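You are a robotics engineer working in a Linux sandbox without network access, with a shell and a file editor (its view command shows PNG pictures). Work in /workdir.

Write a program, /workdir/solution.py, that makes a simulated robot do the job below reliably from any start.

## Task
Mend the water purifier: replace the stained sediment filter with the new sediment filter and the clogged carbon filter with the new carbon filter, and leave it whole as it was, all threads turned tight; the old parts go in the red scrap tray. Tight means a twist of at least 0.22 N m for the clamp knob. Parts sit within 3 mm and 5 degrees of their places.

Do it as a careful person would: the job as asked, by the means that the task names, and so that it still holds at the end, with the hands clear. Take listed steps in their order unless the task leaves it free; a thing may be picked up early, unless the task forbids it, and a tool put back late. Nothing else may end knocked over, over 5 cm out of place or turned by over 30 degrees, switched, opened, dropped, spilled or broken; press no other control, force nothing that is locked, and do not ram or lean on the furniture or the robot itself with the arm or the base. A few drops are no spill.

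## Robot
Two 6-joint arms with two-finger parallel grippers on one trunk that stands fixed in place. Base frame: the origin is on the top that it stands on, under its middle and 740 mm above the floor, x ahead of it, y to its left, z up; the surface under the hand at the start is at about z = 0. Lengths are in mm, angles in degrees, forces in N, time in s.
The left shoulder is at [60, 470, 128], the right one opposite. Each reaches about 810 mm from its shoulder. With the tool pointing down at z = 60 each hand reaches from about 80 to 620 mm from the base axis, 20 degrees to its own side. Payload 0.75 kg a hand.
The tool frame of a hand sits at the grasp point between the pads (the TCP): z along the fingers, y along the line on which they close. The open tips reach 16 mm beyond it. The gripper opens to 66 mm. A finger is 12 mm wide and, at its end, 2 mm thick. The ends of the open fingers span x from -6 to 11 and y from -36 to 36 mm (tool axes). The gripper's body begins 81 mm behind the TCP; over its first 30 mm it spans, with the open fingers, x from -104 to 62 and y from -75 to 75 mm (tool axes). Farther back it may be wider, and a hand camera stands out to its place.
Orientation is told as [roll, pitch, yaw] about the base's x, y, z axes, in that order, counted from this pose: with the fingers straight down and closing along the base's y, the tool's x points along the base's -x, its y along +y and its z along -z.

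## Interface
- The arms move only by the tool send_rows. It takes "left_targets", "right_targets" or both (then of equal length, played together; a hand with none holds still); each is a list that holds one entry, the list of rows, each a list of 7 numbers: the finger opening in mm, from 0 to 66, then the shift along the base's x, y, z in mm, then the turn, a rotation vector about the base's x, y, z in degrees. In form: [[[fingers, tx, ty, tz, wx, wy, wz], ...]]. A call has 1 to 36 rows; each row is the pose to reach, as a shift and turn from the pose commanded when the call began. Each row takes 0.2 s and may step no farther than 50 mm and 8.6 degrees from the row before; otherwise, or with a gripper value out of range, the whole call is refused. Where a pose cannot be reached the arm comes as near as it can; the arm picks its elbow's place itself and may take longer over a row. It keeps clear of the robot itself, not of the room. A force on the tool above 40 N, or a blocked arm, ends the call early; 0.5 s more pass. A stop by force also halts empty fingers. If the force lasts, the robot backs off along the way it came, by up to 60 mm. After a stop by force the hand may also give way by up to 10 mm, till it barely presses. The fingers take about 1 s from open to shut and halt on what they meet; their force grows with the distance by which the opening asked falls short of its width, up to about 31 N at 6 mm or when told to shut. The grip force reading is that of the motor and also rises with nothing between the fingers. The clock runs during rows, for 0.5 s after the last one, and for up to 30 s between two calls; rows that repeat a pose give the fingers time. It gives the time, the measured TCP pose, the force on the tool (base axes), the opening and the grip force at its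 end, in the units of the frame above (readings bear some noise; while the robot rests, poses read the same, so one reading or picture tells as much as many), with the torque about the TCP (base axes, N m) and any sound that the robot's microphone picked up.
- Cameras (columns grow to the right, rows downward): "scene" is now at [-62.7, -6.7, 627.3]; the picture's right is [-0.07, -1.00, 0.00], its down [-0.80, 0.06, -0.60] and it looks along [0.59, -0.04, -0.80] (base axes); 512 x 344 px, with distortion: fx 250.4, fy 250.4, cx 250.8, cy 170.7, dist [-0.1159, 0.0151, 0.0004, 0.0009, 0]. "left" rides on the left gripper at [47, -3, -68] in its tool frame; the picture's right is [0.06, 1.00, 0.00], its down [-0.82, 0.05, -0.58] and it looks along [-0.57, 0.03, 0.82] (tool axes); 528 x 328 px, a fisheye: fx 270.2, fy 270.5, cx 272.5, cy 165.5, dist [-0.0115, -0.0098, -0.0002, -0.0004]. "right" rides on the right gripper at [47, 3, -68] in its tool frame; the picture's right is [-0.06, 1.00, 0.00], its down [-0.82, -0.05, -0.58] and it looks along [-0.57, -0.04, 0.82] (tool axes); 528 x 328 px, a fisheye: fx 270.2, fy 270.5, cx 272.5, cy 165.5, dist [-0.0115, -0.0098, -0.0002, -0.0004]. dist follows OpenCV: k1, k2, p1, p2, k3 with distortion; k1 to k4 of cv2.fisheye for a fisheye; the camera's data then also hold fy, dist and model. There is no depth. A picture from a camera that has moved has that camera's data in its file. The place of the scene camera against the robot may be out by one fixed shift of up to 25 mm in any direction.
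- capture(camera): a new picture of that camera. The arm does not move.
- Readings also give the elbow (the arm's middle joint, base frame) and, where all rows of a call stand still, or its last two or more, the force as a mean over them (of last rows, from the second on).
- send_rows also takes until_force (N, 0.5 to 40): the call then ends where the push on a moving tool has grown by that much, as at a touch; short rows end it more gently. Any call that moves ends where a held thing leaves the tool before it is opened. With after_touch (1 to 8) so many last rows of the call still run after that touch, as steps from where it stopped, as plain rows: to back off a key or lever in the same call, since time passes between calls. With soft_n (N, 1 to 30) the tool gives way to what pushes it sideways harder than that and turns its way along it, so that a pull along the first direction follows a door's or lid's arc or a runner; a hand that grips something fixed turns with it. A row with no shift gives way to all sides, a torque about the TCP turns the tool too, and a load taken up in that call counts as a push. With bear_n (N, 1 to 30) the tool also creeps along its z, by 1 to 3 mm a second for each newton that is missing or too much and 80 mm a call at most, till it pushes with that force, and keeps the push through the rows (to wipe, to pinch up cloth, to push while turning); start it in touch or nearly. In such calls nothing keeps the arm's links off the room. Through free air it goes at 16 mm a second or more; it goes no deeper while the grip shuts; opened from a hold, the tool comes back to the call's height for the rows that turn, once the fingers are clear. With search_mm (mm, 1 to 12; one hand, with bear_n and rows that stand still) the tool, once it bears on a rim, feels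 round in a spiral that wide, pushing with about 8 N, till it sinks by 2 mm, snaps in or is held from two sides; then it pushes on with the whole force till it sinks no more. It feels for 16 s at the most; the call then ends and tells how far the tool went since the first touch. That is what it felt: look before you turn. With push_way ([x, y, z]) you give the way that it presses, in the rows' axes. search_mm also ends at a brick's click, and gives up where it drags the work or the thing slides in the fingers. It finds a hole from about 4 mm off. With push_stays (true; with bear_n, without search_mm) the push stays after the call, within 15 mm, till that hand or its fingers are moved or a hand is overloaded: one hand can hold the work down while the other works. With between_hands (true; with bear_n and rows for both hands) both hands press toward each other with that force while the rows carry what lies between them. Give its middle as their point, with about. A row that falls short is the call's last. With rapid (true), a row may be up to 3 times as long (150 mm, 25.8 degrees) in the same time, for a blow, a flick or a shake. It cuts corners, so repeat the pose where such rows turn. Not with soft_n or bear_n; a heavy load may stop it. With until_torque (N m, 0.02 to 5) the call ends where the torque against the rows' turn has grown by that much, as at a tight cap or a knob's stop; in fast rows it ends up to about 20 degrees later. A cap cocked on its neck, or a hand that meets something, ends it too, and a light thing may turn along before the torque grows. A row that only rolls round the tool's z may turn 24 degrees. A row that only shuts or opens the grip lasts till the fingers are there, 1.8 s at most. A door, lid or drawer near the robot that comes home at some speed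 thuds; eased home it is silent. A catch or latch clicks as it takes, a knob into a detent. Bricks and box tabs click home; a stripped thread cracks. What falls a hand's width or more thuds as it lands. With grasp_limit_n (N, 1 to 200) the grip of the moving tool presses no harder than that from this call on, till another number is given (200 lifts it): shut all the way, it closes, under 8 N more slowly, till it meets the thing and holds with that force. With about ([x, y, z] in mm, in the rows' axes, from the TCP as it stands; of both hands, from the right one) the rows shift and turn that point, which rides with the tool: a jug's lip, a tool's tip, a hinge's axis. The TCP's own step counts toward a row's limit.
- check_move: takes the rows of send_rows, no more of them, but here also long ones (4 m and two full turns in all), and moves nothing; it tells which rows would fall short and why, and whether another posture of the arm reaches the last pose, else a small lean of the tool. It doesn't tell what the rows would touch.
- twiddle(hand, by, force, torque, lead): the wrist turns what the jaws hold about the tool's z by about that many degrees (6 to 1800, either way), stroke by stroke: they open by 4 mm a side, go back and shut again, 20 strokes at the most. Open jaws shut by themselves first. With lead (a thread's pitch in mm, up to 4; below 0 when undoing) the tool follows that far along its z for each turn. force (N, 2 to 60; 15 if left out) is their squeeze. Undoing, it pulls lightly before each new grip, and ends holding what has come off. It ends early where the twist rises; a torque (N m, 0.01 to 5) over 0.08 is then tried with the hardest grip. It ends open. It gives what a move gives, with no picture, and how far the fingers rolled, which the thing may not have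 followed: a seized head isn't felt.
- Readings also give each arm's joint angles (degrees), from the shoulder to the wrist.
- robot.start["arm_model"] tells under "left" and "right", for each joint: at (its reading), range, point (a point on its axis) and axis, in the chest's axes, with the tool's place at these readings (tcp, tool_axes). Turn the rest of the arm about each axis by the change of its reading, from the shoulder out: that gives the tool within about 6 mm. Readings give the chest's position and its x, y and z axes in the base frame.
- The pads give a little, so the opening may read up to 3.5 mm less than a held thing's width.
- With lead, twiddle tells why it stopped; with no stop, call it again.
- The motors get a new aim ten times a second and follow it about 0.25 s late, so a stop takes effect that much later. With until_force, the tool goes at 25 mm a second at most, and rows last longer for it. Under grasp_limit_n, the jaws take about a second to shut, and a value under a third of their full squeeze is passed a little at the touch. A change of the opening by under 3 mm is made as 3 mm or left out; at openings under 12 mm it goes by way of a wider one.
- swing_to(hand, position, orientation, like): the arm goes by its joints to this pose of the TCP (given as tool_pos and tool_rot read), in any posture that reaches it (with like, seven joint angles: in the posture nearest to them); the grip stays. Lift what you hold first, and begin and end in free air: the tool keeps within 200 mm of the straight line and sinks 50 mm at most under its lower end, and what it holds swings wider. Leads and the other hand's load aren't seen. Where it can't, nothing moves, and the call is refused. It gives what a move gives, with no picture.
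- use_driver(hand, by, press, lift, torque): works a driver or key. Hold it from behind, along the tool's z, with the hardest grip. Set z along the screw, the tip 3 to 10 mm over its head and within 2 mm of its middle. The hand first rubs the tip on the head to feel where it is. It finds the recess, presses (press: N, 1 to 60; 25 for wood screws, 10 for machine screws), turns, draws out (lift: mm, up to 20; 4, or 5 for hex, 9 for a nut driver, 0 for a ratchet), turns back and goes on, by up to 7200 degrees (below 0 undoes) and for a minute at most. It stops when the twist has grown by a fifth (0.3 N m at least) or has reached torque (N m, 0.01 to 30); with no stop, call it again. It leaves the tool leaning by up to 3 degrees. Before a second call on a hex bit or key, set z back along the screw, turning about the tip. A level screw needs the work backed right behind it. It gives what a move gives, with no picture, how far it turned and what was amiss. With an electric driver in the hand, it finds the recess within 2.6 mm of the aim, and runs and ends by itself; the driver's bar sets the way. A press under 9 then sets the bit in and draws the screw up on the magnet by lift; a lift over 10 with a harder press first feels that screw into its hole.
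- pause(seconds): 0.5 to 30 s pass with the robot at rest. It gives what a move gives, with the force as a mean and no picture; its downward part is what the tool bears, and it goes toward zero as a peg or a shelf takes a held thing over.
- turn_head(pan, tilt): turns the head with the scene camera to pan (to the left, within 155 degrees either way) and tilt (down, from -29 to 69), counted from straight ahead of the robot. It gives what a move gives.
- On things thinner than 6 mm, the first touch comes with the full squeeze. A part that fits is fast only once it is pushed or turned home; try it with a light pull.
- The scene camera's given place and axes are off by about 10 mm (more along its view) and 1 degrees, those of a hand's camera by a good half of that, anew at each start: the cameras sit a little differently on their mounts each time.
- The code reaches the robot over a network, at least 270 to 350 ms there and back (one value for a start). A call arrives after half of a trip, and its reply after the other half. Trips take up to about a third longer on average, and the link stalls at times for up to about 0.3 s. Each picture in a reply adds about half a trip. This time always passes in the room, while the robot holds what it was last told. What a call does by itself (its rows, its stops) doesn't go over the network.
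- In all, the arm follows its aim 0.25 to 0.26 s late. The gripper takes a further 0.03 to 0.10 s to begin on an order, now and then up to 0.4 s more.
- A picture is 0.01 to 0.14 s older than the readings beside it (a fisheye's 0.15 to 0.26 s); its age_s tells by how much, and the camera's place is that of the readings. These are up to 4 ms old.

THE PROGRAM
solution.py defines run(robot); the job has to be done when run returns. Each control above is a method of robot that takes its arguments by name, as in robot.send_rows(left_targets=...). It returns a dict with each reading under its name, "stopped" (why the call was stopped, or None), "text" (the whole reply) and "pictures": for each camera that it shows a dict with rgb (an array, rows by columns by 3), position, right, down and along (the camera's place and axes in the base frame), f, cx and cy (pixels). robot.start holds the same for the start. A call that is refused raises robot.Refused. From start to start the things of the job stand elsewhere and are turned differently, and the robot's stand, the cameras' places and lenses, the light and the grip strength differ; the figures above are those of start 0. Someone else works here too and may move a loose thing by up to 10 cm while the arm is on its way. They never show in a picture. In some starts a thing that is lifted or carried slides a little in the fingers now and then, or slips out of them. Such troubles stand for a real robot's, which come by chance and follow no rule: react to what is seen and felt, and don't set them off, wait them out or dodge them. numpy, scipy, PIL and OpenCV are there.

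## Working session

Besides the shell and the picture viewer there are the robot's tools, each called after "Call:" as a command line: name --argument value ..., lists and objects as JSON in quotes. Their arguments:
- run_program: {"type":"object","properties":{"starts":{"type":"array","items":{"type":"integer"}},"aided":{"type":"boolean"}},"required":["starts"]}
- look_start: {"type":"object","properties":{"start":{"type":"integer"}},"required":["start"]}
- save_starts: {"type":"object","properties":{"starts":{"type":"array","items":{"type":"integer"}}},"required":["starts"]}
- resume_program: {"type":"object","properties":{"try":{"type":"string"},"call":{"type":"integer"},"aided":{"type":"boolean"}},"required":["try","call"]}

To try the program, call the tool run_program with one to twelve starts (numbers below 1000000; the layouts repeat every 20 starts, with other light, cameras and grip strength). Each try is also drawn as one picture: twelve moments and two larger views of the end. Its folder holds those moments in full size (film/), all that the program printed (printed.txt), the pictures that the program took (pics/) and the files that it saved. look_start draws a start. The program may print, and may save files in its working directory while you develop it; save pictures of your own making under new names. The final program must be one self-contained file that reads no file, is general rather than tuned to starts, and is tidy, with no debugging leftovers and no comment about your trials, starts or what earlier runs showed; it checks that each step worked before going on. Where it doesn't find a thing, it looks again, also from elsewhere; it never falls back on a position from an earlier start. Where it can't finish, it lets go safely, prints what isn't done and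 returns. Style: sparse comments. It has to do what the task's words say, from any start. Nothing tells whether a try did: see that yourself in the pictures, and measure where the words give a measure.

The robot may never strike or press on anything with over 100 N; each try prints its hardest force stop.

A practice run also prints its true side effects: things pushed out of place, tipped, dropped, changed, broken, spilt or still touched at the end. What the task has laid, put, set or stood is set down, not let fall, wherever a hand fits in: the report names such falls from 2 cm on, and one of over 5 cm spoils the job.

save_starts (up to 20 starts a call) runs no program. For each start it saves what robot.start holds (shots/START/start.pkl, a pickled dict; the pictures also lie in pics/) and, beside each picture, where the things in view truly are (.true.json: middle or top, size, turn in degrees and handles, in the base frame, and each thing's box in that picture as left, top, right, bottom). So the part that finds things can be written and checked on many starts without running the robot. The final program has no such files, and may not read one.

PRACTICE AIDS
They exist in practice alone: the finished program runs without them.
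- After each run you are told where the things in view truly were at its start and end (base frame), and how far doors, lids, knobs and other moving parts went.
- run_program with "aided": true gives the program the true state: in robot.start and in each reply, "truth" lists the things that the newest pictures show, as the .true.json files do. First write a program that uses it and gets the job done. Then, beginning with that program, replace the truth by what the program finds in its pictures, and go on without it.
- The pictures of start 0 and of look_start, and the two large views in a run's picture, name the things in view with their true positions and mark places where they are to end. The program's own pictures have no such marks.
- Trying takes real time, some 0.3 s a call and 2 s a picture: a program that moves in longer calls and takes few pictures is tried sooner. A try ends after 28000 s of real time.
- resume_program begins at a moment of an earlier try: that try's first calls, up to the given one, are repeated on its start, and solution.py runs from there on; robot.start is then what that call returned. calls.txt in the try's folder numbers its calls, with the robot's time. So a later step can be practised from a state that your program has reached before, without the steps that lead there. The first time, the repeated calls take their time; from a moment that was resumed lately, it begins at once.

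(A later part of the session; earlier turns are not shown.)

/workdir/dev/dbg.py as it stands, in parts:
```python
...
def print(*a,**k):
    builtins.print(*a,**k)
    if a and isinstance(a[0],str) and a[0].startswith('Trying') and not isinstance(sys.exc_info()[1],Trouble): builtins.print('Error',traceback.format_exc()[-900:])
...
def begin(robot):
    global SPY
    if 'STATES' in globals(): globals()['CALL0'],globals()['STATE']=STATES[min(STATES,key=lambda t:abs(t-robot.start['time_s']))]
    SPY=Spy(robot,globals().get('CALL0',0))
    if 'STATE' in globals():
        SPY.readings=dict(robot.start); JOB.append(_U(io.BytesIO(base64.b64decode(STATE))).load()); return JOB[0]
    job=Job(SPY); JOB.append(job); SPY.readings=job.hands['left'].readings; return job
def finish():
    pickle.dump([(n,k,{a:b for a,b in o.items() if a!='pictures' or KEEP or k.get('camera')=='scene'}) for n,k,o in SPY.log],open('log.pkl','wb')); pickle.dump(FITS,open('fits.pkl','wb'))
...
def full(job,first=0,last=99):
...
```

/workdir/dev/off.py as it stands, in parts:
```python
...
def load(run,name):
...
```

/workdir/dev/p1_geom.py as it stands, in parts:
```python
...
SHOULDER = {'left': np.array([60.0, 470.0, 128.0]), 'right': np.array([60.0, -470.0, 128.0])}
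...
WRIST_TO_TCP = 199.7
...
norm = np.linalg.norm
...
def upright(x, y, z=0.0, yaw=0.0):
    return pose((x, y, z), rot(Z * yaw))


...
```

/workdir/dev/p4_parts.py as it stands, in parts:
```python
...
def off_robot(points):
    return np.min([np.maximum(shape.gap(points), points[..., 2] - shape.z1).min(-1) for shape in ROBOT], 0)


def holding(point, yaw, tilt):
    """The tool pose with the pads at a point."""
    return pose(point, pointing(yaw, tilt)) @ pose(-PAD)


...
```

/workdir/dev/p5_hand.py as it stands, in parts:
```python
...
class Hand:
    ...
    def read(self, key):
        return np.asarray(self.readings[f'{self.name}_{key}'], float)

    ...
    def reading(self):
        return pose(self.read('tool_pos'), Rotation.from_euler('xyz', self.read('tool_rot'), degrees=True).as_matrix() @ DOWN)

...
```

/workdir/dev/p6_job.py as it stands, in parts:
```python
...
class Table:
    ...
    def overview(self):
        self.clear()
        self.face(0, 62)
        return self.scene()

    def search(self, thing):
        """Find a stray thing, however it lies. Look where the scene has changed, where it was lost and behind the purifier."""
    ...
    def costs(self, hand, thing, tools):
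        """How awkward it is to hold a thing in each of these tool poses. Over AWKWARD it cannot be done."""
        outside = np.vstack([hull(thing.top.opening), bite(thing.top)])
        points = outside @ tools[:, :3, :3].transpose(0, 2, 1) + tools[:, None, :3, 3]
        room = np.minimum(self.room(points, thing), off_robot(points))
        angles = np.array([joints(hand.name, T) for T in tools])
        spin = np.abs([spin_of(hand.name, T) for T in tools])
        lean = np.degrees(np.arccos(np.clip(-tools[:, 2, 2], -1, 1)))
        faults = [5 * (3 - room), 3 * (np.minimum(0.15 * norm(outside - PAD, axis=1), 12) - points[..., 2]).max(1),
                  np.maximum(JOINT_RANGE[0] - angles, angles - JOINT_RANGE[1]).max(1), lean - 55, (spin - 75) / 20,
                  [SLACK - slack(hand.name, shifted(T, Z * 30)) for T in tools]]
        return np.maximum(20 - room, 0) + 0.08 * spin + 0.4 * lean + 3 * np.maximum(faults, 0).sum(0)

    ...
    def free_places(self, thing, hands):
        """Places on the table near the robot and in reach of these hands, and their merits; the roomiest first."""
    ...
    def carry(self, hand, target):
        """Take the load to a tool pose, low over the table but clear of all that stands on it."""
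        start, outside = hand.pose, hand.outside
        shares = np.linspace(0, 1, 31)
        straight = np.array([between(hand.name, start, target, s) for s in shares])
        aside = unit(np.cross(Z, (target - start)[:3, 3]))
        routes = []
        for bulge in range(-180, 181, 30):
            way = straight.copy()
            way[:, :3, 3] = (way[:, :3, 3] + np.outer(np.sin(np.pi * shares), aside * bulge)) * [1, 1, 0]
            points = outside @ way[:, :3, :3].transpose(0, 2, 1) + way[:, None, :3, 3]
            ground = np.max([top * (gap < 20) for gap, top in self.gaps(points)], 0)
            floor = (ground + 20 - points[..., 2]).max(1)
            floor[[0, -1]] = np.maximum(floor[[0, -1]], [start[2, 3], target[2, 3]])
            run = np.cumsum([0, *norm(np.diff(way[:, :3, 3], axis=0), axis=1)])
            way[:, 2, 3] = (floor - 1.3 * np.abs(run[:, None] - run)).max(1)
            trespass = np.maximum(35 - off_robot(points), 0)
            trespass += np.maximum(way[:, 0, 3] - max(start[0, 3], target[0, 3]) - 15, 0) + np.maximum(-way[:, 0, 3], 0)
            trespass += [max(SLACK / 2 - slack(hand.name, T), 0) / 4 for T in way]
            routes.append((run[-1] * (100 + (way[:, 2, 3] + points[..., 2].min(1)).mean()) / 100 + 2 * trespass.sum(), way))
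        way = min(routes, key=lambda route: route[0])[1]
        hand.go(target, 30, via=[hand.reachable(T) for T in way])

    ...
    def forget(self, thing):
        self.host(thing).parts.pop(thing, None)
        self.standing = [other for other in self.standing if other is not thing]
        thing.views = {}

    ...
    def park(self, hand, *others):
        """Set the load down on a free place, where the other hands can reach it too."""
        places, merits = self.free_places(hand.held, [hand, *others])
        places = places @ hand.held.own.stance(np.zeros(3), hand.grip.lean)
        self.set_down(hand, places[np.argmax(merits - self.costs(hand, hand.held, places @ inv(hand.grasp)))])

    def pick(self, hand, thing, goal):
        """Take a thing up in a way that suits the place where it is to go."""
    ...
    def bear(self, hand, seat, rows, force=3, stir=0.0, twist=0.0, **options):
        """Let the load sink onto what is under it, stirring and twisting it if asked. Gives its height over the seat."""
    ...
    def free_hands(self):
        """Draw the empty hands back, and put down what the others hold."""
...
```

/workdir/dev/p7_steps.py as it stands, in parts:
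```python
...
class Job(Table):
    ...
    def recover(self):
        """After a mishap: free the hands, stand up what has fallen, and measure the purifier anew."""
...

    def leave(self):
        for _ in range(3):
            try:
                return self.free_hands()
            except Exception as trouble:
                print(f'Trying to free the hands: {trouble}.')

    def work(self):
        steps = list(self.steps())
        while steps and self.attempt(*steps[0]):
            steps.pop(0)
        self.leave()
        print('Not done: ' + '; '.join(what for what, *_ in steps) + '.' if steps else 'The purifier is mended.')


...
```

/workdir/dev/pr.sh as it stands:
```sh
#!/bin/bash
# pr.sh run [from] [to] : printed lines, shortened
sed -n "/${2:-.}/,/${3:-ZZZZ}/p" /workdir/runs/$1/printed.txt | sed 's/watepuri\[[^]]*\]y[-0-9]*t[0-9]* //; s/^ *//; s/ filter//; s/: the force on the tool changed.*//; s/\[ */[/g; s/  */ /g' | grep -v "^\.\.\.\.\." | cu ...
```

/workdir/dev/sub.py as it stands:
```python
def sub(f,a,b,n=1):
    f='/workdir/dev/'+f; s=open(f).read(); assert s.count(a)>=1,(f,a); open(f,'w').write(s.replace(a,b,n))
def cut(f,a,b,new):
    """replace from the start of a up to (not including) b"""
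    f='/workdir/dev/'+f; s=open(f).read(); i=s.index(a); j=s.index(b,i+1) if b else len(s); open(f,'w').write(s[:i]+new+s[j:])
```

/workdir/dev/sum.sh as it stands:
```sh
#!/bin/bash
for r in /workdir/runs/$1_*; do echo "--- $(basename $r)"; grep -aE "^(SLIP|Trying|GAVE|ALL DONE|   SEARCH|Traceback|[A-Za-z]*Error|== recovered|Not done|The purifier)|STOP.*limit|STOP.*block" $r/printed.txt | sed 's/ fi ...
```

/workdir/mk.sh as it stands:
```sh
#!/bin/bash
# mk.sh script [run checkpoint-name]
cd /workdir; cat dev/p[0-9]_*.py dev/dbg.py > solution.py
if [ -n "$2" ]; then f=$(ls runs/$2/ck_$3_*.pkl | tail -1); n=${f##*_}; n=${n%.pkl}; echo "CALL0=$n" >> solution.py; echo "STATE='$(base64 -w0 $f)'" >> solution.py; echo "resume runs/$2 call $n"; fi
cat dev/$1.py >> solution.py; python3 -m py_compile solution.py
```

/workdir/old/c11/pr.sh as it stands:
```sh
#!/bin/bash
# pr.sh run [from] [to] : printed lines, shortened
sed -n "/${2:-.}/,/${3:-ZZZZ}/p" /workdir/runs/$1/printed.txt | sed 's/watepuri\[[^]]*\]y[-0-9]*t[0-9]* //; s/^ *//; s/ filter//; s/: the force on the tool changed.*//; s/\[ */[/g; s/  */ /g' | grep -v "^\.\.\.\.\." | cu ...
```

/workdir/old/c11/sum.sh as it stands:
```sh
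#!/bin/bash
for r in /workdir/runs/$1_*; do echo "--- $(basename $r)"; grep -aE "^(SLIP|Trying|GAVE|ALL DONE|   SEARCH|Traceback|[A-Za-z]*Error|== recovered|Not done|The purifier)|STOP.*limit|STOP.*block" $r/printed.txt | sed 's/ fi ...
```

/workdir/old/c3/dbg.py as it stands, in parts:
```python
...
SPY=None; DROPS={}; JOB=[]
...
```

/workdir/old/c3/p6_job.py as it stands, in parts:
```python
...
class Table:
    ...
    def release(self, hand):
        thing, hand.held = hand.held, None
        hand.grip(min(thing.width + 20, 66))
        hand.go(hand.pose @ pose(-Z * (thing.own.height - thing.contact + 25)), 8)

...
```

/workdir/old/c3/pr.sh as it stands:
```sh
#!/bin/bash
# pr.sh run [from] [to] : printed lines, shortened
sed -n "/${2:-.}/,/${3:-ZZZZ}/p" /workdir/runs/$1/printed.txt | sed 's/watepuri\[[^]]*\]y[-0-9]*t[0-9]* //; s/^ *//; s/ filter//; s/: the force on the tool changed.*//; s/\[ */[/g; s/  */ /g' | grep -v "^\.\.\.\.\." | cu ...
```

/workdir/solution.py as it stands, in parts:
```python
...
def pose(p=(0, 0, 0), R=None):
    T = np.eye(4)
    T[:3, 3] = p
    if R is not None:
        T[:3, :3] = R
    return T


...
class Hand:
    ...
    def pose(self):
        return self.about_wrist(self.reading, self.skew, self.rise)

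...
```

```bash
cd /workdir; python3 - <<'E'
exec(open('dev/sub.py').read())
sub('p4_parts.py','''def holding(point, yaw, tilt):''','''def crowding(hand, tools):
    """By how much the arm passes too near the robot's mast at each of these tool poses."""
    arms = np.linspace(SHOULDER[hand], tools[:, :3, 3] - tools[:, :3, 2] * WRIST_TO_TCP, 24)
    return np.maximum(85 - norm(arms[..., :2], axis=-1).min(0), 0)


def holding(point, yaw, tilt):''')
sub('p6_job.py','''0.08 * spin + 0.4 * lean + 3 * np.maximum(faults, 0).sum(0)''','''0.08 * spin + 0.4 * lean + crowding(hand.name, tools) + 3 * np.maximum(faults, 0).sum(0)''')
sub('p6_job.py','''        for bulge in range(-180, 181, 30):
            way = straight.copy()
            way[:, :3, 3] = (way[:, :3, 3] + np.outer(np.sin(np.pi * shares), aside * bulge)) * [1, 1, 0]''','''        for bulge, sharpness in itertools.product(range(-180, 181, 30), (1, 0.5)):
            way = straight.copy()
            way[:, :3, 3] = (way[:, :3, 3] + np.outer(np.sin(np.pi * shares) ** sharpness, aside * bulge)) * [1, 1, 0]''')
sub('p6_job.py','''            trespass = np.maximum(35 - off_robot(points), 0)
            trespass += np.maximum(way[:, 0, 3] - max(start[0, 3], target[0, 3]) - 15, 0) + np.maximum(-way[:, 0, 3], 0)''','''            trespass = np.interp(off_robot(points), [-60, 12, 35], [1000, 23, 0]) + crowding(hand.name, way)
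            trespass += np.maximum(way[:, 0, 3] - max(start[0, 3], target[0, 3], 170) - 15, 0) + np.maximum(-way[:, 0, 3], 0)''')
cut('p7_steps.py','    def leave(self):','    def work(self):','''    def leave(self):
        """Free the hands. A load that cannot be brought to a free place is lowered where it is."""
        for number in range(4):
            try:
                for hand in self.hands.values():
                    if hand.held and number > 1:
                        for _ in range(4):
                            self.bear(hand, np.eye(4), 25)
                        hand.release()
                return self.free_hands()
            except Exception as trouble:
                print(f'Trying to free the hands: {trouble}.')

''')
E
cat > dev/g15.py <<'E'
def run(robot):
    job=begin(robot); job.gaze=(99,99)
    c=job.cover; job.forget(c); c.pose=upright(70,-130,30,-60); c.astray=True
    for h in job.hands.values(): h.aim=h.reading[:3,:3]
    try:
        job.free_hands(); job.search(c); h=job.hands['left']
        old=crowding; globals()['crowding']=lambda hand,t:0*t[:,0,0]
        job.pick(h,c,job.free_places(c,[h])[0][0]); globals()['crowding']=old
        t=time.time(); job.park(h); print('parked',time.time()-t)
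        for n,k,o in SPY.log[-9:]:
            if 'left_targets' in k: print(np.array(k['left_targets'][0])[::2,1:4].T,o['left_contact_force'])
    except Exception as e: print('EXC',e); print(SPY.last['text'])
    finally:
        finish(); print('.'*2500)
E
./mk.sh g15 096_start304 rx
```

```text
resume runs/096_start304 call 424
```

Call:
resume_program --try "runs/095_start304" --call 424 --aided true

```text
start 304: the program ran to its end; ended at 1367 s after 22 calls; force stops 0; side effects: none; picture: runs/098_start304/film.png
truly, at the start (base frame, mm): water purifier middle [289.0, 56.0, 83.0], turned -82.0 degrees; new sediment filter middle [285.0, 332.0, 54.0], turned -94.0 degrees; new carbon filter middle [281.0, 261.0, 54.0], turned -94.0 degrees; membrane filter middle [329.0, 52.0, 76.0], turned -82.0 degrees; purifier cover middle [285.0, 84.0, 164.0], turned -82.0 degrees; stained sediment filter middle [242.0, 116.0, 76.0], turned -82.0 degrees; clogged carbon filter middle [253.0, 41.0, 76.0], turned -82.0 degrees; scrap top [226.0, -267.0, 4.0], turned -82.0 degrees; purifier leaflet middle [504.0, -56.0, 133.0], turned -89.0 degrees; purple spares tray middle [283.0, 296.0, 7.0], turned -94.0 degrees; red scrap tray middle [226.0, -267.0, 15.0], turned -82.0 degrees; blue shorts middle [411.0, 528.0, 34.0], its own corners (two of the hem, then the upper outer ends) [[421.0, 574.0, 1.0], [292.0, 565.0, 1.0], [293.0, 460.0, 6.0], [441.0, 435.0, 2.0]], the middle of its top edge [335.0, 508.0, 1.0], 18% lying open
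truly, at the end (base frame, mm): water purifier middle [289.0, 56.0, 83.0], turned -82.0 degrees; new sediment filter middle [242.0, 116.0, 76.0], turned -68.0 degrees; new carbon filter middle [253.0, 40.0, 76.0], turned -127.0 degrees; mineral filter middle [318.0, 127.0, 76.0], turned -81.0 degrees; filter head middle [285.0, 83.0, 135.0], turned -82.0 degrees; purifier cover middle [25.0, 239.0, 39.0], turned -89.0 degrees; clamp knob middle [286.0, 84.0, 162.0], turned -159.0 degrees; stained sediment filter middle [259.0, -236.0, 54.0], turned -166.0 degrees; clogged carbon filter middle [206.0, -298.0, 54.0], turned -119.0 degrees; scrap top [226.0, -266.0, 4.0], turned -82.0 degrees; purple spares tray middle [283.0, 296.0, 7.0], turned -94.0 degrees; red scrap tray middle [226.0, -266.0, 15.0], turned -82.0 degrees
.........................................................................................................................................................................................................................................................................................................................................................................................................................................................................................................................................................................................................................................................................................................................................................................................................................................................................................................................................................................................................................................................................................................................................................................................................................................................................................................................................................................................................................................................................................................................................................................................................................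..........................................................................................................................................................................................................................................................................................................................................................................................................................................................................................................................................................................................................................................................................................................................................................................................................................................................................................................................................................................
```

```bash
cd /workdir; W=220 dev/pr.sh 098_start304 | grep -v '^$' | tail -32; cat > dev/g14.py <<'E'
def run(robot):
    job=begin(robot); job.gaze=(99,99)
    c=job.cover; job.forget(c); c.pose=upright(70,-130,30,-60); c.astray=True
    for h in job.hands.values(): h.aim=h.reading[:3,:3]
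    try:
        job.recover(); job.before=job.overview()
    except Exception as e: print('EXC',e); print(SPY.last['text'])
    full(job,12)
E
./mk.sh g14 096_start304 rx
```

```text
look #433 l cover ok q0.89 c0.89 1.2s [23.7 -129.6 40. ] l1 d [-1.9 -1.8 -0. -0. 0. -0.8] puricove[34, -121, 39]y-71t0
look #436 l cover ok q0.77 c0.86 0.4s [23.8 -130.5 39.4] l1 d [0.6 -0.1 -0.6 0.1 0.4 -0.2] puricove[34, -121, 39]y-71t0
close_in #436 t1341 left [24.6 -128.9 83.7] z [3.7 -12.3 -55.8] q6 24.1 F [0.4 4.5 -1. ] Tz -0.02 w 54.1
seize #437 t1344 left [24.6 -129.7 83.8] z [3.8 -12.6 -55.8] q6 24.1 F [1.2 2.1 0.3] Tz -0.10 w 32.7
lift #438 t1346 left [25.6 -128.2 103.9] z [4. -12. -55.9] q6 23.9 F [0.4 14. -4.6] Tz 0.04 w 32.7
carry #439 t1355 left [18.9 228.5 127.9] z [-0.5 -14.2 -55.5] q6 13.7 F [1.7 -0.3 1.4] Tz -0.06 w 32.7
inspect #440 cover ok [14.2 -0.1 81.1] axis [-8.2 0.1] at [18.2 222.2 45.9] y-90.1 puricove[26, 236, 83]y-89t5
bear 2.5 #442 t1360 left [16.7 227.6 84.8] z [-0.2 -8.3 -56.7] q6 13.1 F [-0.2 -0.4 1.1] Tz 0.02 w 32.7
bear 1.3 #443 t1363 left [16.7 227.2 83.6] z [-0.2 -8.5 -56.7] q6 13.1 F [0.9 -0.3 4.5] Tz -0.17 w 32.7
look #446 l cover ok q0.92 c0.86 1.0s [19.5 234.6] y-90.6 d [3. 5.5] skew [-2.4 0.5] rise 0.4 puricove[25, 239, 39]y-89t0
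parked 13.289027214050293
[[0. 0. 0. ]
[0. 0. 0. ]
[3.7 15.1 24. ]] [0.4, 14.0, -4.6]
[[14.5 44.9 69.8 91.1 113.1 140. 161.5 175.2 168.3 142.1 120. 86.7 63.8 40.5 16.7 -5.5]
[3.4 10.7 20.2 33.4 51.2 81.4 118.2 170.4 229.1 279.9 305.2 331.5 343.6 350.5 354. 357.1]
[5.1 16. 38.1 70.4 107. 130. 160.9 170.6 170.5 170.4 129.9 117.9 83.5 54.7 30.6 8.2]] [1.7, -0.3, 1.4]
[[0.2 0.7 1.2]
[-0.1 -0.4 -0.7]
[-4.6 -18.6 -29.6]] [-1.3, -0.7, 1.0]
[[-0. -0. -0. -0. -0. -0.]
[0. 0. 0. 0. 0. 0.]
[-0. -0. -0. -0. -0. -0.]] [-0.2, -0.4, 1.1]
[[-0. -0. -0.]
[0. 0. 0.]
[-0. -0. -0.]] [0.9, -0.3, 4.5]
[[0. 0.]
[0. 0.]
[-0. -0.]] [-0.6, -1.2, 1.7]
[[0. 0.1 0.1 0.1]
[0.6 2.5 4.3 4.9]
[4.1 16.4 28.8 32.9]] [-0.2, -0.2, -3.6]
resume runs/096_start304 call 424
```

Call:
resume_program --try "runs/095_start304" --call 424 --aided true

```text
start 304: the program ran to its end; ended at 1520 s after 82 calls; force stops 0; side effects: none; picture: runs/099_start304/film.png
truly, at the start (base frame, mm): water purifier middle [289.0, 56.0, 83.0], turned -82.0 degrees; new sediment filter middle [285.0, 332.0, 54.0], turned -94.0 degrees; new carbon filter middle [281.0, 261.0, 54.0], turned -94.0 degrees; membrane filter middle [329.0, 52.0, 76.0], turned -82.0 degrees; purifier cover middle [285.0, 84.0, 164.0], turned -82.0 degrees; stained sediment filter middle [242.0, 116.0, 76.0], turned -82.0 degrees; clogged carbon filter middle [253.0, 41.0, 76.0], turned -82.0 degrees; scrap top [226.0, -267.0, 4.0], turned -82.0 degrees; purifier leaflet middle [504.0, -56.0, 133.0], turned -89.0 degrees; purple spares tray middle [283.0, 296.0, 7.0], turned -94.0 degrees; red scrap tray middle [226.0, -267.0, 15.0], turned -82.0 degrees; blue shorts middle [411.0, 528.0, 34.0], its own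 corners (two of the hem, then the upper outer ends) [[421.0, 574.0, 1.0], [292.0, 565.0, 1.0], [293.0, 460.0, 6.0], [441.0, 435.0, 2.0]], the middle of its top edge [335.0, 508.0, 1.0], 18% lying open
truly, at the end (base frame, mm): water purifier middle [289.0, 56.0, 83.0], turned -82.0 degrees; new sediment filter middle [242.0, 116.0, 76.0], turned -68.0 degrees; new carbon filter middle [253.0, 40.0, 76.0], turned -127.0 degrees; membrane filter middle [328.0, 51.0, 76.0], turned -81.0 degrees; mineral filter middle [318.0, 127.0, 76.0], turned -81.0 degrees; purifier cover middle [284.0, 83.0, 164.0], turned 8.0 degrees; stained sediment filter middle [259.0, -236.0, 54.0], turned -166.0 degrees; clogged carbon filter middle [206.0, -298.0, 54.0], turned -119.0 degrees; scrap top [226.0, -266.0, 4.0], turned -82.0 degrees; purple spares tray middle [283.0, 296.0, 7.0], turned -94.0 degrees; red scrap tray middle [226.0, -266.0, 15.0], turned -82.0 degrees; blue shorts middle [411.0, 528.0, 34.0], its own corners (two of the hem, then the upper outer ends) [[421.0, 574.0, 1.0], [292.0, 565.0, 1.0], [293.0, 460.0, 6.0], [441.0, 435.0, 2.0]], the middle of its top edge [335.0, 508.0, 1.0], 18% lying open
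................................................................................................................................................................................................................................................................................................................................................................................................................................................................................................................................................................................................................................................................................................................................................................................................................................................................................................................................................................................................................................................................................................................................................................................................................................................................................................................................................................................................................................................................................................................................................................................................................................................................................................................................................................................................................................................................................................................................................................................................................................................................................................................................................................................................................................................................................................................................................................................................................................................................................................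...................................................................................................
```

```bash
cd /workdir; W=200 dev/pr.sh 099_start304 | grep -v '^$' | grep -v hunt | cut -c1-190 | head -70; python3 - <<'E'
import pickle,sys,io,base64
src=open('/workdir/solution.py').read()
g={'__name__':'sol'}
exec(src,g)
class R:
    start={}; Refused=Exception
g['SPY']=g['Spy'](R); g['SPY'].readings={}
job=g['_U'](io.BytesIO(base64.b64decode(g['STATE']))).load()
print('cover',job.cover.pose[:3,3],g['yaw_of'](job.cover.pose),'seat',g['yaw_of'](job.purifier.pose@job.seats[job.cover]))
E
```

```text
== trouble done at call 424, t=1274
SEARCH #428 42s cover [34.3 -113.6 38.7] lean 0 puricove[34, -121, 39]y-71t0
choose left cover cost 20 spin -78 lean 20 0.8s
choose left cover cost 1554 spin 144 lean 180 0.1s
choose right cover cost 12 spin -78 lean 0 0.7s
choose right cover cost 1232 spin -106 lean 136 0.1s
look #430 r cover ok q0.89 c0.91 1.1s [32.9 -114.3 38.3] l0 d [0.4 -1.6 -0.4 -0.1 -0.3 0. ] puricove[34, -121, 39]y-71t0
choose right cover cost 12 spin -78 lean 0 0.9s
look #432 r cover ok q0.96 c0.88 1.2s [30. -116.5 39.3] l1 d [0.9 -3.6 1. -0.3 0.6 1.2] puricove[34, -121, 39]y-71t0
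look #435 r cover ok q0.95 c0.88 1.9s [30. -116.9 39.4] l1 d [0.4 -0.2 0.1 -0.2 -0.1 0.2] puricove[34, -121, 39]y-71t0
look #437 r cover ok q0.88 c0.82 0.4s [30. -117.2 39.4] l1 d [0.3 -0.1 0. 0. 0.1 0.2] puricove[34, -121, 39]y-71t0
close_in #437 t1340 right [32.9 -116.5 85.2] z [-0.4 0.8 -57.3] q6 77.9 F [-0.3 3.4 0.8] Tz 0.02 w 54.1
seize #438 t1342 right [32.2 -116.8 85.4] z [-0.7 0.8 -57.3] q6 77.8 F [-0.1 -0.4 0.2] Tz -0.04 w 32.7
lift #439 t1344 right [32.2 -120.2 101.3] z [-0.6 -0.6 -57.3] q6 77.7 F [0.8 0.3 -6.2] Tz -0.01 w 32.7
carry #440 t1350 right [22.2 -196.7 121.8] z [-1.3 2.2 -57.2] q6 8.3 F [1.4 -5.1 -4.3] Tz 0.05 w 32.7
inspect #441 cover ok [2.3 -0.5 84. ] axis [0.1 0.3] at [20.8 -195.8 37.8] y-0.1 puricove[25, -202, 75]y1t2
bear 8.8 #443 t1356 right [18.9 -192.1 92.8] z [-0.1 0.8 -57.3] q6 10.3 F [0.7 -0.1 0.6] Tz 0.05 w 32.7
bear 2.4 #444 t1358 right [18.7 -191.6 86.4] z [-0.2 1. -57.3] q6 10.5 F [1.6 0.6 4.5] Tz 0.08 w 32.7
bear 2.4 #445 t1360 right [18.7 -191.6 86.4] z [-0.2 1. -57.3] q6 10.5 F [0.5 1.1 3.2] Tz 0.11 w 32.7
look #448 r cover ok q0.93 c0.89 1.2s [20.1 -194.4] y-0.5 d [1.2 -1.9] skew [2.8 -1.3] rise 4.8 puricove[22, -198, 39]y1t0
look #452 l purifier ok q0.73 c1.00 2.3s [275.3 75. ] y-81.4 d [-5.2 1.3] skew [-3.3 0.2] rise -0.8 filthead[285, 83, 135]y-82t0 clamknob[286, 84, 162]y-159t0
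== recovered done at call 452, t=1376
choose left cover cost 21 spin -33 lean 40 0.7s
choose right cover cost 15 spin -56 lean 28 0.9s
spot #457 purifier ok q0.87 c1.00 0.7s [282.7 74.4 0. ] y-81 puricove[22, -198, 39]y1t0
choose left cover cost 21 spin -33 lean 40 0.8s
look #460 r cover ok q0.94 c1.00 1.9s [20.8 -194.5] y-1.2 d [0.8 -0.2] skew [2.9 -1.1] rise 5.0 puricove[22, -198, 39]y1t0
choose right cover cost 5 spin 50 lean 0 1.0s
look #462 r cover ok q0.93 c0.90 1.1s [18.2 -194.8] y-0.6 d [-2.7 -0.3] skew [3.1 -1.3] rise 4.6 puricove[22, -198, 39]y1t0
look #465 r cover ok q0.88 c0.76 0.3s [18.4 -194.5] y-0.3 d [0.2 0.2] skew [2.8 -1.4] rise 3.9 puricove[22, -198, 39]y1t0
close_in #465 t1414 right [16.1 -193. 79.7] z [0.2 0.1 -57.3] q6 -48.6 F [-1.2 0.2 0. ] Tz -0.05 w 53.8
seize #466 t1417 right [16.2 -193. 79.7] z [0.2 0.1 -57.3] q6 -48.6 F [-0.2 1.4 -0.1] Tz 0.01 w 32.7
lift #467 t1419 right [16.8 -196.6 97.7] z [0.4 -1.1 -57.3] q6 -48.8 F [-1.1 -0.2 -6.3] Tz -0.11 w 32.7
carry #468 t1424 right [128.2 -98.3 111.8] z [1. 0.1 -57.3] q6 -8.5 F [-0.6 -6.5 -3.1] Tz 0.06 w 32.7
inspect #469 cover ok [2.4 -0.4 82.9] axis [0. 0.2] at [130.2 -100.6 28.9] y-60.4 puricove[133, -107, 68]y-59t1
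bear 3.1 #471 t1429 right [129.4 -92.1 86. ] z [-0. 1. -57.3] q6 -9.2 F [-0.4 1.2 0.9] Tz -0.06 w 32.7
bear 0.2 #472 t1431 right [129.8 -91.9 83.1] z [-0.1 1.2 -57.3] q6 -9.2 F [1. 1.6 4.5] Tz 0.05 w 32.7
bear 0.2 #473 t1434 right [129.8 -91.9 83.1] z [-0.1 1.2 -57.3] q6 -9.2 F [0.2 1.5 4.5] Tz 0.02 w 32.7
look #476 r cover ok q0.93 c0.87 1.2s [130.3 -94.1] y-60.7 d [0.2 -1.6] skew [2.9 -1.3] rise 4.7 puricove[134, -100, 39]y-60t0
look #481 l cover ok q0.90 c0.97 1.8s [124.3 -102.5] y-59.3 d [-6. -8.4] skew [-2.6 0.6] rise 1.3 puricove[134, -100, 39]y-60t0
choose left cover cost 4 spin -21 lean 4 1.0s
look #483 l cover ok q0.92 c0.93 1.4s [123.3 -105.7] y-59.7 d [-1.1 -3.2] skew [-2.8 0. ] rise 0.6 puricove[134, -100, 39]y-60t0
look #486 l cover ok q0.86 c0.93 0.4s [122. -105.9] y-60.1 d [-1.3 -0.2] skew [-3. 0.1] rise 0.2 puricove[134, -100, 39]y-60t0
close_in #486 t1468 left [121.1 -107.3 79.5] z [-1.3 -3.7 -57.2] q6 -21.5 F [-0.1 1.9 -1.1] Tz 0.00 w 54.1
seize #487 t1470 left [120.6 -105.9 80.4] z [-1.5 -3.2 -57.2] q6 -21.5 F [-2.4 13.7 -0.3] Tz 0.03 w 32.7
lift #488 t1472 left [120.9 -106.4 104.6] z [-1.5 -3.4 -57.2] q6 -21.5 F [-2.3 17. -4. ] Tz 0.05 w 32.7
inspect #489 cover ok [7.5 0.3 79.2] axis [-4. -0.3] at [121.1 -104. 25.1] y-60.0 puricove[133, -99, 64]y-60t0
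carry #490 t1479 left [275.7 64.4 270.1] z [3.5 -2.2 -57.1] q6 24.4 F [5.2 -11.5 4.2] Tz -0.10 w 32.7
inspect #491 cover ok [7.5 0.3 79.2] axis [-4.1 -0.3] at [274.8 66.1 190.5] y7.7 puricove[283, 74, 231]y7t1
guide #492 q0.00 guess [8.7 -1.8 65.5] seen [8.5 -2.2 65.7] y-0.9 lean [0.4 -0.5] true [9.3 -3.4] 67.0 y89 t1
guide #495 q0.00 guess [-1.2 -0.5 55.7] seen [-1.3 -0.8 55.7] y0.1 lean [-0.2 -0.1] true [-0.6 -2. ] 57.0 y90 t1
guide #498 q0.00 guess [0.9 -0.6 19.2] seen [1.2 -0.7 19.3] y0.4 lean [-0.2 0.1] true [1.6 -1.3] 20.0 y91 t1
bear -1.6 #500 t1508 left [277.8 74.5 203. ] z [3.4 -3.2 -57.1] q6 25.2 F [3.4 -5.8 5.5] Tz 0.03 w 32.7
CHECK #506 cover 0.98 [-0.3 -0. -0.6 0. -0.2 -0.1] puricove[284, 83, 164]y8t0
== s12 done at call 506, t=1519
ALL DONE
cover [  26.9 -184.     0. ] -0.04375951324183715 seat 7.429842244889439
```

```bash
cd /workdir; ./mk.sh g10; mkdir -p old/c13; cp dev/p*.py old/c13/
```

```text
(no output)
```

Call:
run_program --starts '[124,126,127,129,133,137]' --aided true

```text
start 124: the program ran to its end; ended at 1115 s after 341 calls; force stops 0; side effects: none; picture: runs/100_start124/film.png
truly, at the start (base frame, mm): water purifier middle [289.0, 56.0, 83.0], turned -82.0 degrees; new sediment filter middle [285.0, 332.0, 54.0], turned -94.0 degrees; new carbon filter middle [281.0, 261.0, 54.0], turned -94.0 degrees; membrane filter middle [329.0, 52.0, 76.0], turned -82.0 degrees; purifier cover middle [285.0, 84.0, 164.0], turned -82.0 degrees; stained sediment filter middle [242.0, 116.0, 76.0], turned -82.0 degrees; clogged carbon filter middle [253.0, 41.0, 76.0], turned -82.0 degrees; scrap top [226.0, -267.0, 4.0], turned -82.0 degrees; purifier leaflet middle [504.0, -56.0, 133.0], turned -89.0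 degrees; purple spares tray middle [283.0, 296.0, 7.0], turned -94.0 degrees; red scrap tray middle [226.0, -267.0, 15.0], turned -82.0 degrees; blue shorts middle [411.0, 528.0, 34.0], its own corners (two of the hem, then the upper outer ends) [[421.0, 574.0, 1.0], [292.0, 565.0, 1.0], [293.0, 460.0, 6.0], [441.0, 435.0, 2.0]], the middle of its top edge [335.0, 508.0, 1.0], 18% lying open
truly, at the end (base frame, mm): water purifier middle [289.0, 56.0, 83.0], turned -82.0 degrees; new sediment filter middle [285.0, 332.0, 54.0], turned -94.0 degrees; new carbon filter middle [281.0, 261.0, 54.0], turned -94.0 degrees; purifier cover middle [285.0, 83.0, 164.0], turned 8.0 degrees; stained sediment filter middle [242.0, 116.0, 76.0], turned -82.0 degrees; clogged carbon filter middle [253.0, 41.0, 76.0], turned -82.0 degrees; scrap top [226.0, -267.0, 4.0], turned -81.0 degrees; purple spares tray middle [283.0, 296.0, 7.0], turned -94.0 degrees; red scrap tray middle [226.0, -267.0, 15.0], turned -81.0 degrees; blue shorts middle [411.0, 528.0, 34.0], its own corners (two of the hem, then the upper outer ends) [[421.0, 574.0, 1.0], [292.0, 565.0, 1.0], [293.0, 460.0, 6.0], [441.0, 435.0, 2.0]], the middle of its top edge [335.0, 508.0, 1.0], 18% lying open
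................................................................................................................................................................................................................................................................................................................................................................................................................................................................................................................................................................................................................................................................................................................................................................................................................................................................................................................................................................................................................................................................................................................................................................................................................................................................................................................................................................................................................................................................................................................................................................................................................................................................................................................................................................................................................................................................................................................................................................................................................................................................................................................................................................................................................................................................................................................................................................................................................................................................................................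...................................................................................................

start 126: the program ran to its end; ended at 1139 s after 236 calls; force stops 0; side effects: none; picture: runs/100_start126/film.png
truly, at the start (base frame, mm): water purifier middle [252.0, -22.0, 83.0], turned -125.0 degrees; new sediment filter middle [385.0, 326.0, 54.0], turned -81.0 degrees; new carbon filter middle [397.0, 255.0, 54.0], turned -81.0 degrees; purifier cover middle [268.0, 1.0, 164.0], turned -125.0 degrees; stained sediment filter middle [258.0, 53.0, 76.0], turned -125.0 degrees; clogged carbon filter middle [215.0, -9.0, 76.0], turned -125.0 degrees; scrap top [330.0, -288.0, 4.0], turned -113.0 degrees; red scrap tray middle [330.0, -288.0, 15.0], turned -113.0 degrees; purple spares tray middle [391.0, 291.0, 7.0], turned -81.0 degrees; purifier leaflet middle [612.0, 96.0, 133.0], turned -88.0 degrees
truly, at the end (base frame, mm): water purifier middle [252.0, -22.0, 83.0], turned -125.0 degrees; new sediment filter middle [385.0, 326.0, 54.0], turned -81.0 degrees; new carbon filter middle [397.0, 255.0, 54.0], turned -81.0 degrees; membrane filter middle [278.0, -52.0, 76.0], turned -125.0 degrees; mineral filter middle [321.0, 10.0, 76.0], turned -125.0 degrees; filter head middle [268.0, 1.0, 135.0], turned -125.0 degrees; purifier cover middle [534.0, -270.0, 39.0], turned -156.0 degrees; clamp knob middle [268.0, 1.0, 162.0], turned -125.0 degrees; stained sediment filter middle [258.0, 53.0, 76.0], turned -125.0 degrees; clogged carbon filter middle [215.0, -9.0, 76.0], turned -125.0 degrees; scrap top [330.0, -288.0, 4.0], turned -113.0 degrees; red scrap tray middle [330.0, -288.0, 15.0], turned -113.0 degrees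; purple spares tray middle [391.0, 291.0, 7.0], turned -81.0 degrees; blue shorts middle [511.0, 528.0, 34.0], its own corners (two of the hem, then the upper outer ends) [[521.0, 574.0, 1.0], [392.0, 565.0, 1.0], [393.0, 461.0, 6.0], [541.0, 435.0, 2.0]], the middle of its top edge [435.0, 508.0, 1.0], 18% lying open
...............................................................................................................................................................................................................................................................................................................................................................................................................................................................................................................................................................................................................................................................................................................................................................................................................................................................................................................................................................................................................................................................................................................................................................................................................................................................................................................................................................................................................................................................................................................................................................................................................................................................................................................................................................................................................................................................................................................................................................................................................................................................................................................................................................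....................................................................................................................................................................................................................................................................................................................................................................................................................................

start 127: the program ran to its end; ended at 930 s after 294 calls; force stops 0; side effects: none; picture: runs/100_start127/film.png
truly, at the start (base frame, mm): water purifier middle [283.0, -64.0, 83.0], turned -55.0 degrees; new sediment filter middle [376.0, 289.0, 54.0], turned -86.0 degrees; new carbon filter middle [360.0, 218.0, 54.0], turned -52.0 degrees; membrane filter middle [320.0, -50.0, 76.0], turned -55.0 degrees; mineral filter middle [276.0, 12.0, 76.0], turned -55.0 degrees; purifier cover middle [267.0, -41.0, 164.0], turned -55.0 degrees; stained sediment filter middle [214.0, -32.0, 76.0], turned -55.0 degrees; clogged carbon filter middle [258.0, -94.0, 76.0], turned -55.0 degrees; scrap top [375.0, -345.0, 4.0], turned -80.0 degrees; blue shorts middle [511.0, 478.0, 34.0], its own corners (two of the hem, then the upper outer ends) [[521.0, 524.0, 1.0], [392.0, 515.0, 1.0], [393.0, 410.0, 6.0], [541.0, 385.0, 2.0]], the middle of its top edge [435.0, 458.0, 1.0], 18% lying open; red scrap tray middle [375.0, -345.0, 15.0], turned -80.0 degrees; purifier leaflet middle [589.0, -97.0, 133.0], turned -87.0 degrees; purple spares tray middle [379.0, 253.0, 7.0], turned -86.0 degrees
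truly, at the end (base frame, mm): water purifier middle [283.0, -64.0, 83.0], turned -55.0 degrees; new sediment filter middle [376.0, 289.0, 54.0], turned -86.0 degrees; new carbon filter middle [360.0, 218.0, 54.0], turned -52.0 degrees; membrane filter middle [320.0, -50.0, 76.0], turned -55.0 degrees; mineral filter middle [276.0, 12.0, 76.0], turned -55.0 degrees; filter head middle [267.0, -41.0, 135.0], turned -55.0 degrees; purifier cover middle [180.0, 261.0, 75.0], turned 3.0 degrees; clamp knob middle [267.0, -41.0, 162.0], turned -55.0 degrees; stained sediment filter middle [214.0, -32.0, 76.0], turned -55.0 degrees; clogged carbon filter middle [258.0, -94.0, 76.0], turned -55.0 degrees; scrap top [375.0, -345.0, 4.0], turned -80.0 degrees; red scrap tray middle [375.0, -345.0, 15.0], turned -80.0 degrees; purple spares tray middle [379.0, 253.0, 7.0], turned -86.0 degrees; blue shorts middle [511.0, 478.0, 34.0], its own corners (two of the hem, then the upper outer ends) [[521.0, 524.0, 1.0], [392.0, 515.0, 1.0], [393.0, 410.0, 6.0], [541.0, 385.0, 2.0]], the middle of its top edge [435.0, 458.0, 1.0], 18% lying open
...............................................................................................................................................................................................................................................................................................................................................................................................................................................................................................................................................................................................................................................................................................................................................................................................................................................................................................................................................................................................................................................................................................................................................................................................................................................................................................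....................................................................................................................................................................................................................................................................................................................................................................................................................................................................................................................................................................................................................................................................................................................................................................................................................................................................................................................................................................................................................................................................................................................................................................................................................................................................................................

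start 129: the program ran to its end; ended at 951 s after 316 calls; force stops 0; side effects: none; picture: runs/100_start129/film.png
truly, at the start (base frame, mm): water purifier middle [289.0, -34.0, 83.0], turned -120.0 degrees; new sediment filter middle [358.0, 323.0, 54.0], turned -88.0 degrees; new carbon filter middle [361.0, 251.0, 54.0], turned -88.0 degrees; membrane filter middle [316.0, -62.0, 76.0], turned -120.0 degrees; purifier cover middle [303.0, -10.0, 164.0], turned -120.0 degrees; stained sediment filter middle [289.0, 42.0, 76.0], turned -120.0 degrees; clogged carbon filter middle [251.0, -24.0, 76.0], turned -120.0 degrees; scrap top [428.0, -292.0, 4.0], turned -61.0 degrees; purple spares tray middle [360.0, 287.0, 7.0], turned -88.0 degrees; red scrap tray middle [428.0, -292.0, 15.0], turned -61.0 degrees; purifier leaflet middle [611.0, 97.0, 133.0], turned -91.0 degrees
truly, at the end (base frame, mm): water purifier middle [289.0, -34.0, 83.0], turned -120.0 degrees; new sediment filter middle [358.0, 323.0, 54.0], turned -88.0 degrees; new carbon filter middle [361.0, 251.0, 54.0], turned -88.0 degrees; membrane filter middle [316.0, -62.0, 76.0], turned -120.0 degrees; purifier cover middle [302.0, -9.0, 164.0], turned -121.0 degrees; stained sediment filter middle [289.0, 42.0, 76.0], turned -120.0 degrees; clogged carbon filter middle [251.0, -24.0, 76.0], turned -120.0 degrees; scrap top [428.0, -292.0, 4.0], turned -61.0 degrees; purple spares tray middle [360.0, 287.0, 7.0], turned -88.0 degrees; red scrap tray middle [428.0, -292.0, 15.0], turned -61.0 degrees; blue shorts middle [511.0, 528.0, 34.0], its own corners (two of the hem, then the upper outer ends) [[521.0, 574.0, 1.0], [392.0, 565.0, 1.0], [393.0, 460.0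, 6.0], [541.0, 435.0, 2.0]], the middle of its top edge [435.0, 508.0, 1.0], 18% lying open
...................................................................................................................................................................................................................................................................................................................................................................................................................................................................................................................................................................................................................................................................................................................................................................................................................................................................................................................................................................................................................................................................................................................................................................................................................................................................................................................................................................................................................................................................................................................................................................................................................................................................................................................................................................................................................................................................................................................................................................................................................................................................................................................................................................................................................................................................................................................................................................................................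................................................................................................................................................................................................

start 133: the program ran to its end; ended at 942 s after 292 calls; force stops 0; side effects: none; picture: runs/100_start133/film.png
truly, at the start (base frame, mm): water purifier middle [197.0, 10.0, 83.0], turned -134.0 degrees; new sediment filter middle [347.0, 273.0, 54.0], turned 152.0 degrees; new carbon filter middle [386.0, 204.0, 54.0], turned -91.0 degrees; membrane filter middle [218.0, -24.0, 76.0], turned -134.0 degrees; purifier cover middle [216.0, 30.0, 164.0], turned -134.0 degrees; clogged carbon filter middle [163.0, 28.0, 76.0], turned -134.0 degrees; scrap top [340.0, -267.0, 4.0], turned -81.0 degrees; purple spares tray middle [386.0, 240.0, 7.0], turned -91.0 degrees; red scrap tray middle [340.0, -267.0, 15.0], turned -81.0 degrees; purifier leaflet middle [615.0, -100.0, 133.0], turned -94.0 degrees
truly, at the end (base frame, mm): water purifier middle [197.0, 10.0, 83.0], turned -134.0 degrees; new sediment filter middle [347.0, 273.0, 54.0], turned 152.0 degrees; new carbon filter middle [386.0, 204.0, 54.0], turned -91.0 degrees; membrane filter middle [218.0, -24.0, 76.0], turned -134.0 degrees; mineral filter middle [270.0, 31.0, 76.0], turned -134.0 degrees; purifier cover middle [216.0, 30.0, 164.0], turned -134.0 degrees; clogged carbon filter middle [163.0, 28.0, 76.0], turned -134.0 degrees; scrap top [340.0, -267.0, 4.0], turned -81.0 degrees; red scrap tray middle [340.0, -267.0, 15.0], turned -81.0 degrees; purple spares tray middle [386.0, 240.0, 7.0], turned -91.0 degrees; blue shorts middle [511.0, 478.0, 34.0], its own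 corners (two of the hem, then the upper outer ends) [[521.0, 524.0, 1.0], [392.0, 515.0, 1.0], [393.0, 410.0, 6.0], [541.0, 385.0, 2.0]], the middle of its top edge [435.0, 458.0, 1.0], 18% lying open
......................................................................................................................................................................................................................................................................................................................................................................................................................................................................................................................................................................................................................................................................................................................................................................................................................................................................................................................................................................................................................................................................................................................................................................................................................................................................................................................................................................................................................................................................................................................................................................................................................................................................................................................................................................................................................................................................................................................................................................................................................................................................................................................................................................................................................................................................................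.............................................................................................................................................................................................................................................................................................................

start 137: the program ran to its end; ended at 1349 s after 431 calls; force stops 0; side effects: none; picture: runs/100_start137/film.png
truly, at the start (base frame, mm): water purifier middle [301.0, -95.0, 83.0], turned -90.0 degrees; new sediment filter middle [331.0, 284.0, 54.0], turned -81.0 degrees; new carbon filter middle [342.0, 213.0, 54.0], turned -81.0 degrees; purifier cover middle [301.0, -67.0, 164.0], turned -90.0 degrees; stained sediment filter middle [264.0, -29.0, 76.0], turned -90.0 degrees; clogged carbon filter middle [263.0, -105.0, 76.0], turned -90.0 degrees; scrap top [348.0, -320.0, 4.0], turned -97.0 degrees; red scrap tray middle [348.0, -320.0, 15.0], turned -97.0 degrees; purifier leaflet middle [554.0, -107.0, 133.0], turned -90.0 degrees; purple spares tray middle [337.0, 248.0, 7.0], turned -81.0 degrees
truly, at the end (base frame, mm): water purifier middle [301.0, -95.0, 83.0], turned -90.0 degrees; new sediment filter middle [331.0, 284.0, 54.0], turned -81.0 degrees; new carbon filter middle [342.0, 213.0, 54.0], turned -81.0 degrees; membrane filter middle [339.0, -105.0, 76.0], turned -90.0 degrees; mineral filter middle [340.0, -29.0, 76.0], turned -90.0 degrees; filter head middle [301.0, -67.0, 135.0], turned -90.0 degrees; purifier cover middle [301.0, -67.0, 164.0], turned -1.0 degrees; stained sediment filter middle [264.0, -29.0, 76.0], turned -90.0 degrees; clogged carbon filter middle [263.0, -105.0, 76.0], turned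 -90.0 degrees; scrap top [348.0, -320.0, 4.0], turned -97.0 degrees; red scrap tray middle [348.0, -320.0, 15.0], turned -97.0 degrees; purple spares tray middle [337.0, 248.0, 7.0], turned -81.0 degrees; blue shorts middle [461.0, 478.0, 34.0], its own corners (two of the hem, then the upper outer ends) [[471.0, 524.0, 1.0], [342.0, 515.0, 1.0], [343.0, 410.0, 6.0], [491.0, 385.0, 2.0]], the middle of its top edge [385.0, 458.0, 1.0], 18% lying open
........................................................................................................................................................................................................................................................................................................................................................................................................................................................................................................................................................................................................................................................................................................................................................................................................................................................................................................................................................................................................................................................................................................................................................................................................................................................................................................................................................................................................................................................................................................................................................................................................................................................................................................................................................................................................................................................................................................................................................................................................................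...........................................................................................................................................................................................................................................................................................................................................................................................................................................................................................................................................................................
```

```bash
cd /workdir; dev/sum.sh 100
```

```text
--- 100_start124
SLIP 29 cover at [283. 103.1 165. ] t=79 w 0.0
 SEARCH #36 129s cover [284.5 72.4 166.9] lean 3 puricove[286, 81, 168]y-81t4
== recovered 59, t=192
SLIP 80 cover at [142.2 -47.9 150.7] t=255 w 0.0
 SEARCH #88 110s cover [199.6 -54. 51.5] lean 11 puricove[184, -72, 39]y-30t0
== recovered 110, t=366
SLIP 172 cover at [272.5 33.8 189.3] t=546 w 0.0
 SEARCH #178 98s cover [80.1 -128.7 40.8] lean 168 puricove[65, -153, 39]y-15t180
== recovered 211, t=697
SLIP 226 cover at [109.1 -118.9 18.4] t=742 stopped in row 6 (right hand): the held thing left the tool; w 0.0
 SEARCH #234 104s cover [119.1 -108.4 48.8] lean 6 puricove[110, -126, 39]y-147t0
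SLIP 249 cover at [124.5 -140. 56.1] t=838 w 0.0
 SEARCH #256 85s cover [117.9 -108.7 49.3] lean 6 puricove[108, -126, 39]y-147t0
== recovered 282, t=955
ALL DONE
--- 100_start126
SLIP 31 cover at [222.3 -82.8 196. ] t=89 w 0.0
 SEARCH #48 207s cover [222.3 -82.7 234.1] lean 0 puricove[534, -270, 39]y-156t180
Trying to take the cover off: the right hand cannot reach so far.
 SEARCH #65 246s cover [273.3 -5.7 125.6] lean 10 puricove[534, -270, 39]y-156t180
Trying to take the cover off: the fingers did not close on the cover.
 SEARCH #101 243s cover [275.5 -28.5 117.6] lean 5 puricove[534, -270, 39]y-156t180
Trying to take the cover off: the cover is not where it was seen.
 SEARCH #135 230s cover [274.5 -23.8 105.9] lean 1 puricove[534, -270, 39]y-156t180
Trying to take the cover off: the fingers did not close on the cover.
 SEARCH #167 112s cover [272.2 -10.4 135.9] lean 10 puricove[534, -270, 39]y-156t180
Trying to take the cover off: the right hand cannot make out the cover.
 SEARCH #194 105s cover [285.3 10. 89.4] lean 16 puricove[534, -270, 39]y-156t180
Trying to take the cover off: the cover is not where it was seen.
 SEARCH #218 100s cover [280.3 14. 94.5] lean 1 puricove[534, -270, 39]y-156t180
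Trying to take the cover off: the fingers did not close on the cover.
GAVE UP 1
--- 100_start127
SLIP 33 cover at [248.3 11.7 191.5] t=98 w 0.0
 SEARCH #39 141s cover [66. -92.1 66. ] lean 139 puricove[71, -73, 59]y-150t143
== recovered 76, t=264
SLIP 94 cover at [91.6 183.2 25.7] t=322 w 0.0
 SEARCH #102 97s cover [48.2 233.6 44.3] lean 4 puricove[41, 234, 39]y-119t0
== recovered 127, t=441
Trying to put the cover back: the right hand cannot reach so far.
== recovered 193, t=631
SLIP 271 cover at [206.7 78.9 157.9] t=853 w 0.0
 SEARCH #279 122s cover [189.1 264.7 78. ] lean 90 puricove[180, 261, 75]y3t90
Trying to take the cover off: the cover is not where it was seen.
Trying to take the cover off: the left hand cannot reach so far.
Trying to take the cover off: the left hand cannot reach so far.
Trying to take the cover off: row 32 steps farther than a row can; nothing moved.
Error ^^^^^^^^^^^^^^^^
Trying to take the cover off: row 32 steps farther than a row can; nothing moved.
Error ^^^^^^^^^^^^^^^^
Trying to take the cover off: row 32 steps farther than a row can; nothing moved.
Error ^^^^^^^^^^^^^^^^
Trying to take the cover off: row 32 steps farther than a row can; nothing moved.
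Error ^^^^^^^^^^^^^^^^
GAVE UP 1
Trying to free the hands: row 32 steps farther than a row can; nothing moved.
Error ^^^^^^^^^^^^^^^^
Trying to free the hands: row 32 steps farther than a row can; nothing moved.
Error ^^^^^^^^^^^^^^^^
Trying to free the hands: row 32 steps farther than a row can; nothing moved.
Error ^^^^^^^^^^^^^^^^
Trying to free the hands: row 32 steps farther than a row can; nothing moved.
Error ^^^^^^^^^^^^^^^^
--- 100_start129
SLIP 30 cover at [222.5 92.4 159. ] t=90 w 0.0
 SEARCH #36 126s cover [131.1 203.4 40.6] lean 169 puricove[130, 221, 39]y-166t180
== recovered 73, t=251
SLIP 115 cover at [189.4 -235. 118.6] t=361 w 0.0
 SEARCH #123 97s cover [183.5 -246.8 41.9] lean 2 puricove[200, -252, 39]y-5t0
== recovered 146, t=466
Trying to take the cover off: the left hand cannot reach so far.
== recovered 231, t=690
SLIP 252 cover at [76.6 201.3 26.7] t=751 w 0.0
 SEARCH #260 97s cover [29.8 228. 39.1] lean 1 puricove[27, 233, 39]y-180t0
== recovered 284, t=862
ALL DONE
--- 100_start133
SLIP 26 cover at [222.6 31.9 178.8] t=77 w 0.0
 SEARCH #32 115s cover [220.7 30.3 163.3] lean 0 puricove[215, 30, 164]y-134t0
== recovered 53, t=188
SLIP 71 cover at [220.2 263.5 103.6] t=241 w 0.0
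 SEARCH #79 110s cover [216.6 314.9 38.6] lean 0 puricove[213, 312, 39]y-95t0
== recovered 99, t=340
SLIP 148 cover at [206.9 -7.7 191.9] t=486 w 0.0
 SEARCH #154 110s cover [221.3 33. 160.9] lean 0 puricove[217, 30, 164]y-134t0
== recovered 175, t=596
Trying to put the cover back: the cover is not where it was seen.
== recovered 190, t=637
Trying to put the cover back: the cover has been moved.
== recovered 204, t=676
SLIP 221 cover at [155.4 212.3 156.8] t=721 w 0.0
 SEARCH #228 110s cover [150.2 246.9 38.7] lean 0 puricove[146, 243, 39]y-92t0
== recovered 251, t=826
ALL DONE
--- 100_start137
SLIP 31 cover at [282.8 -38. 187.5] t=90 w 0.0
 SEARCH #37 128s cover [310.7 -70.9 167.3] lean 4 puricove[301, -62, 168]y-90t4
== recovered 59, t=198
SLIP 76 cover at [204. 44.9 153. ] t=250 w 0.0
 SEARCH #83 106s cover [131.8 85.1 41. ] lean 2 puricove[139, 90, 39]y-136t0
== recovered 108, t=368
SLIP 147 cover at [162.4 102.7 33.2] t=480 stopped in row 6 (right hand): the held thing left the tool; w 0.0
 SEARCH #155 105s cover [143.2 100.1 41.6] lean 2 puricove[150, 106, 39]y133t0
== recovered 179, t=595
Trying to put the cover back: the right hand cannot reach so far.
== recovered 234, t=743
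SLIP 285 cover at [251. 13.7 190. ] t=887 w 0.0
 SEARCH #291 80s cover [47.5 180.3 39.1] lean 176 puricove[57, 183, 39]y-124t180
== recovered 326, t=1038
SLIP 342 cover at [156.1 124.1 28.8] t=1086 w 0.0
 SEARCH #350 43s cover [146.7 139.4 40.1] lean 1 puricove[154, 144, 39]y-79t0
== recovered 374, t=1194
ALL DONE
```

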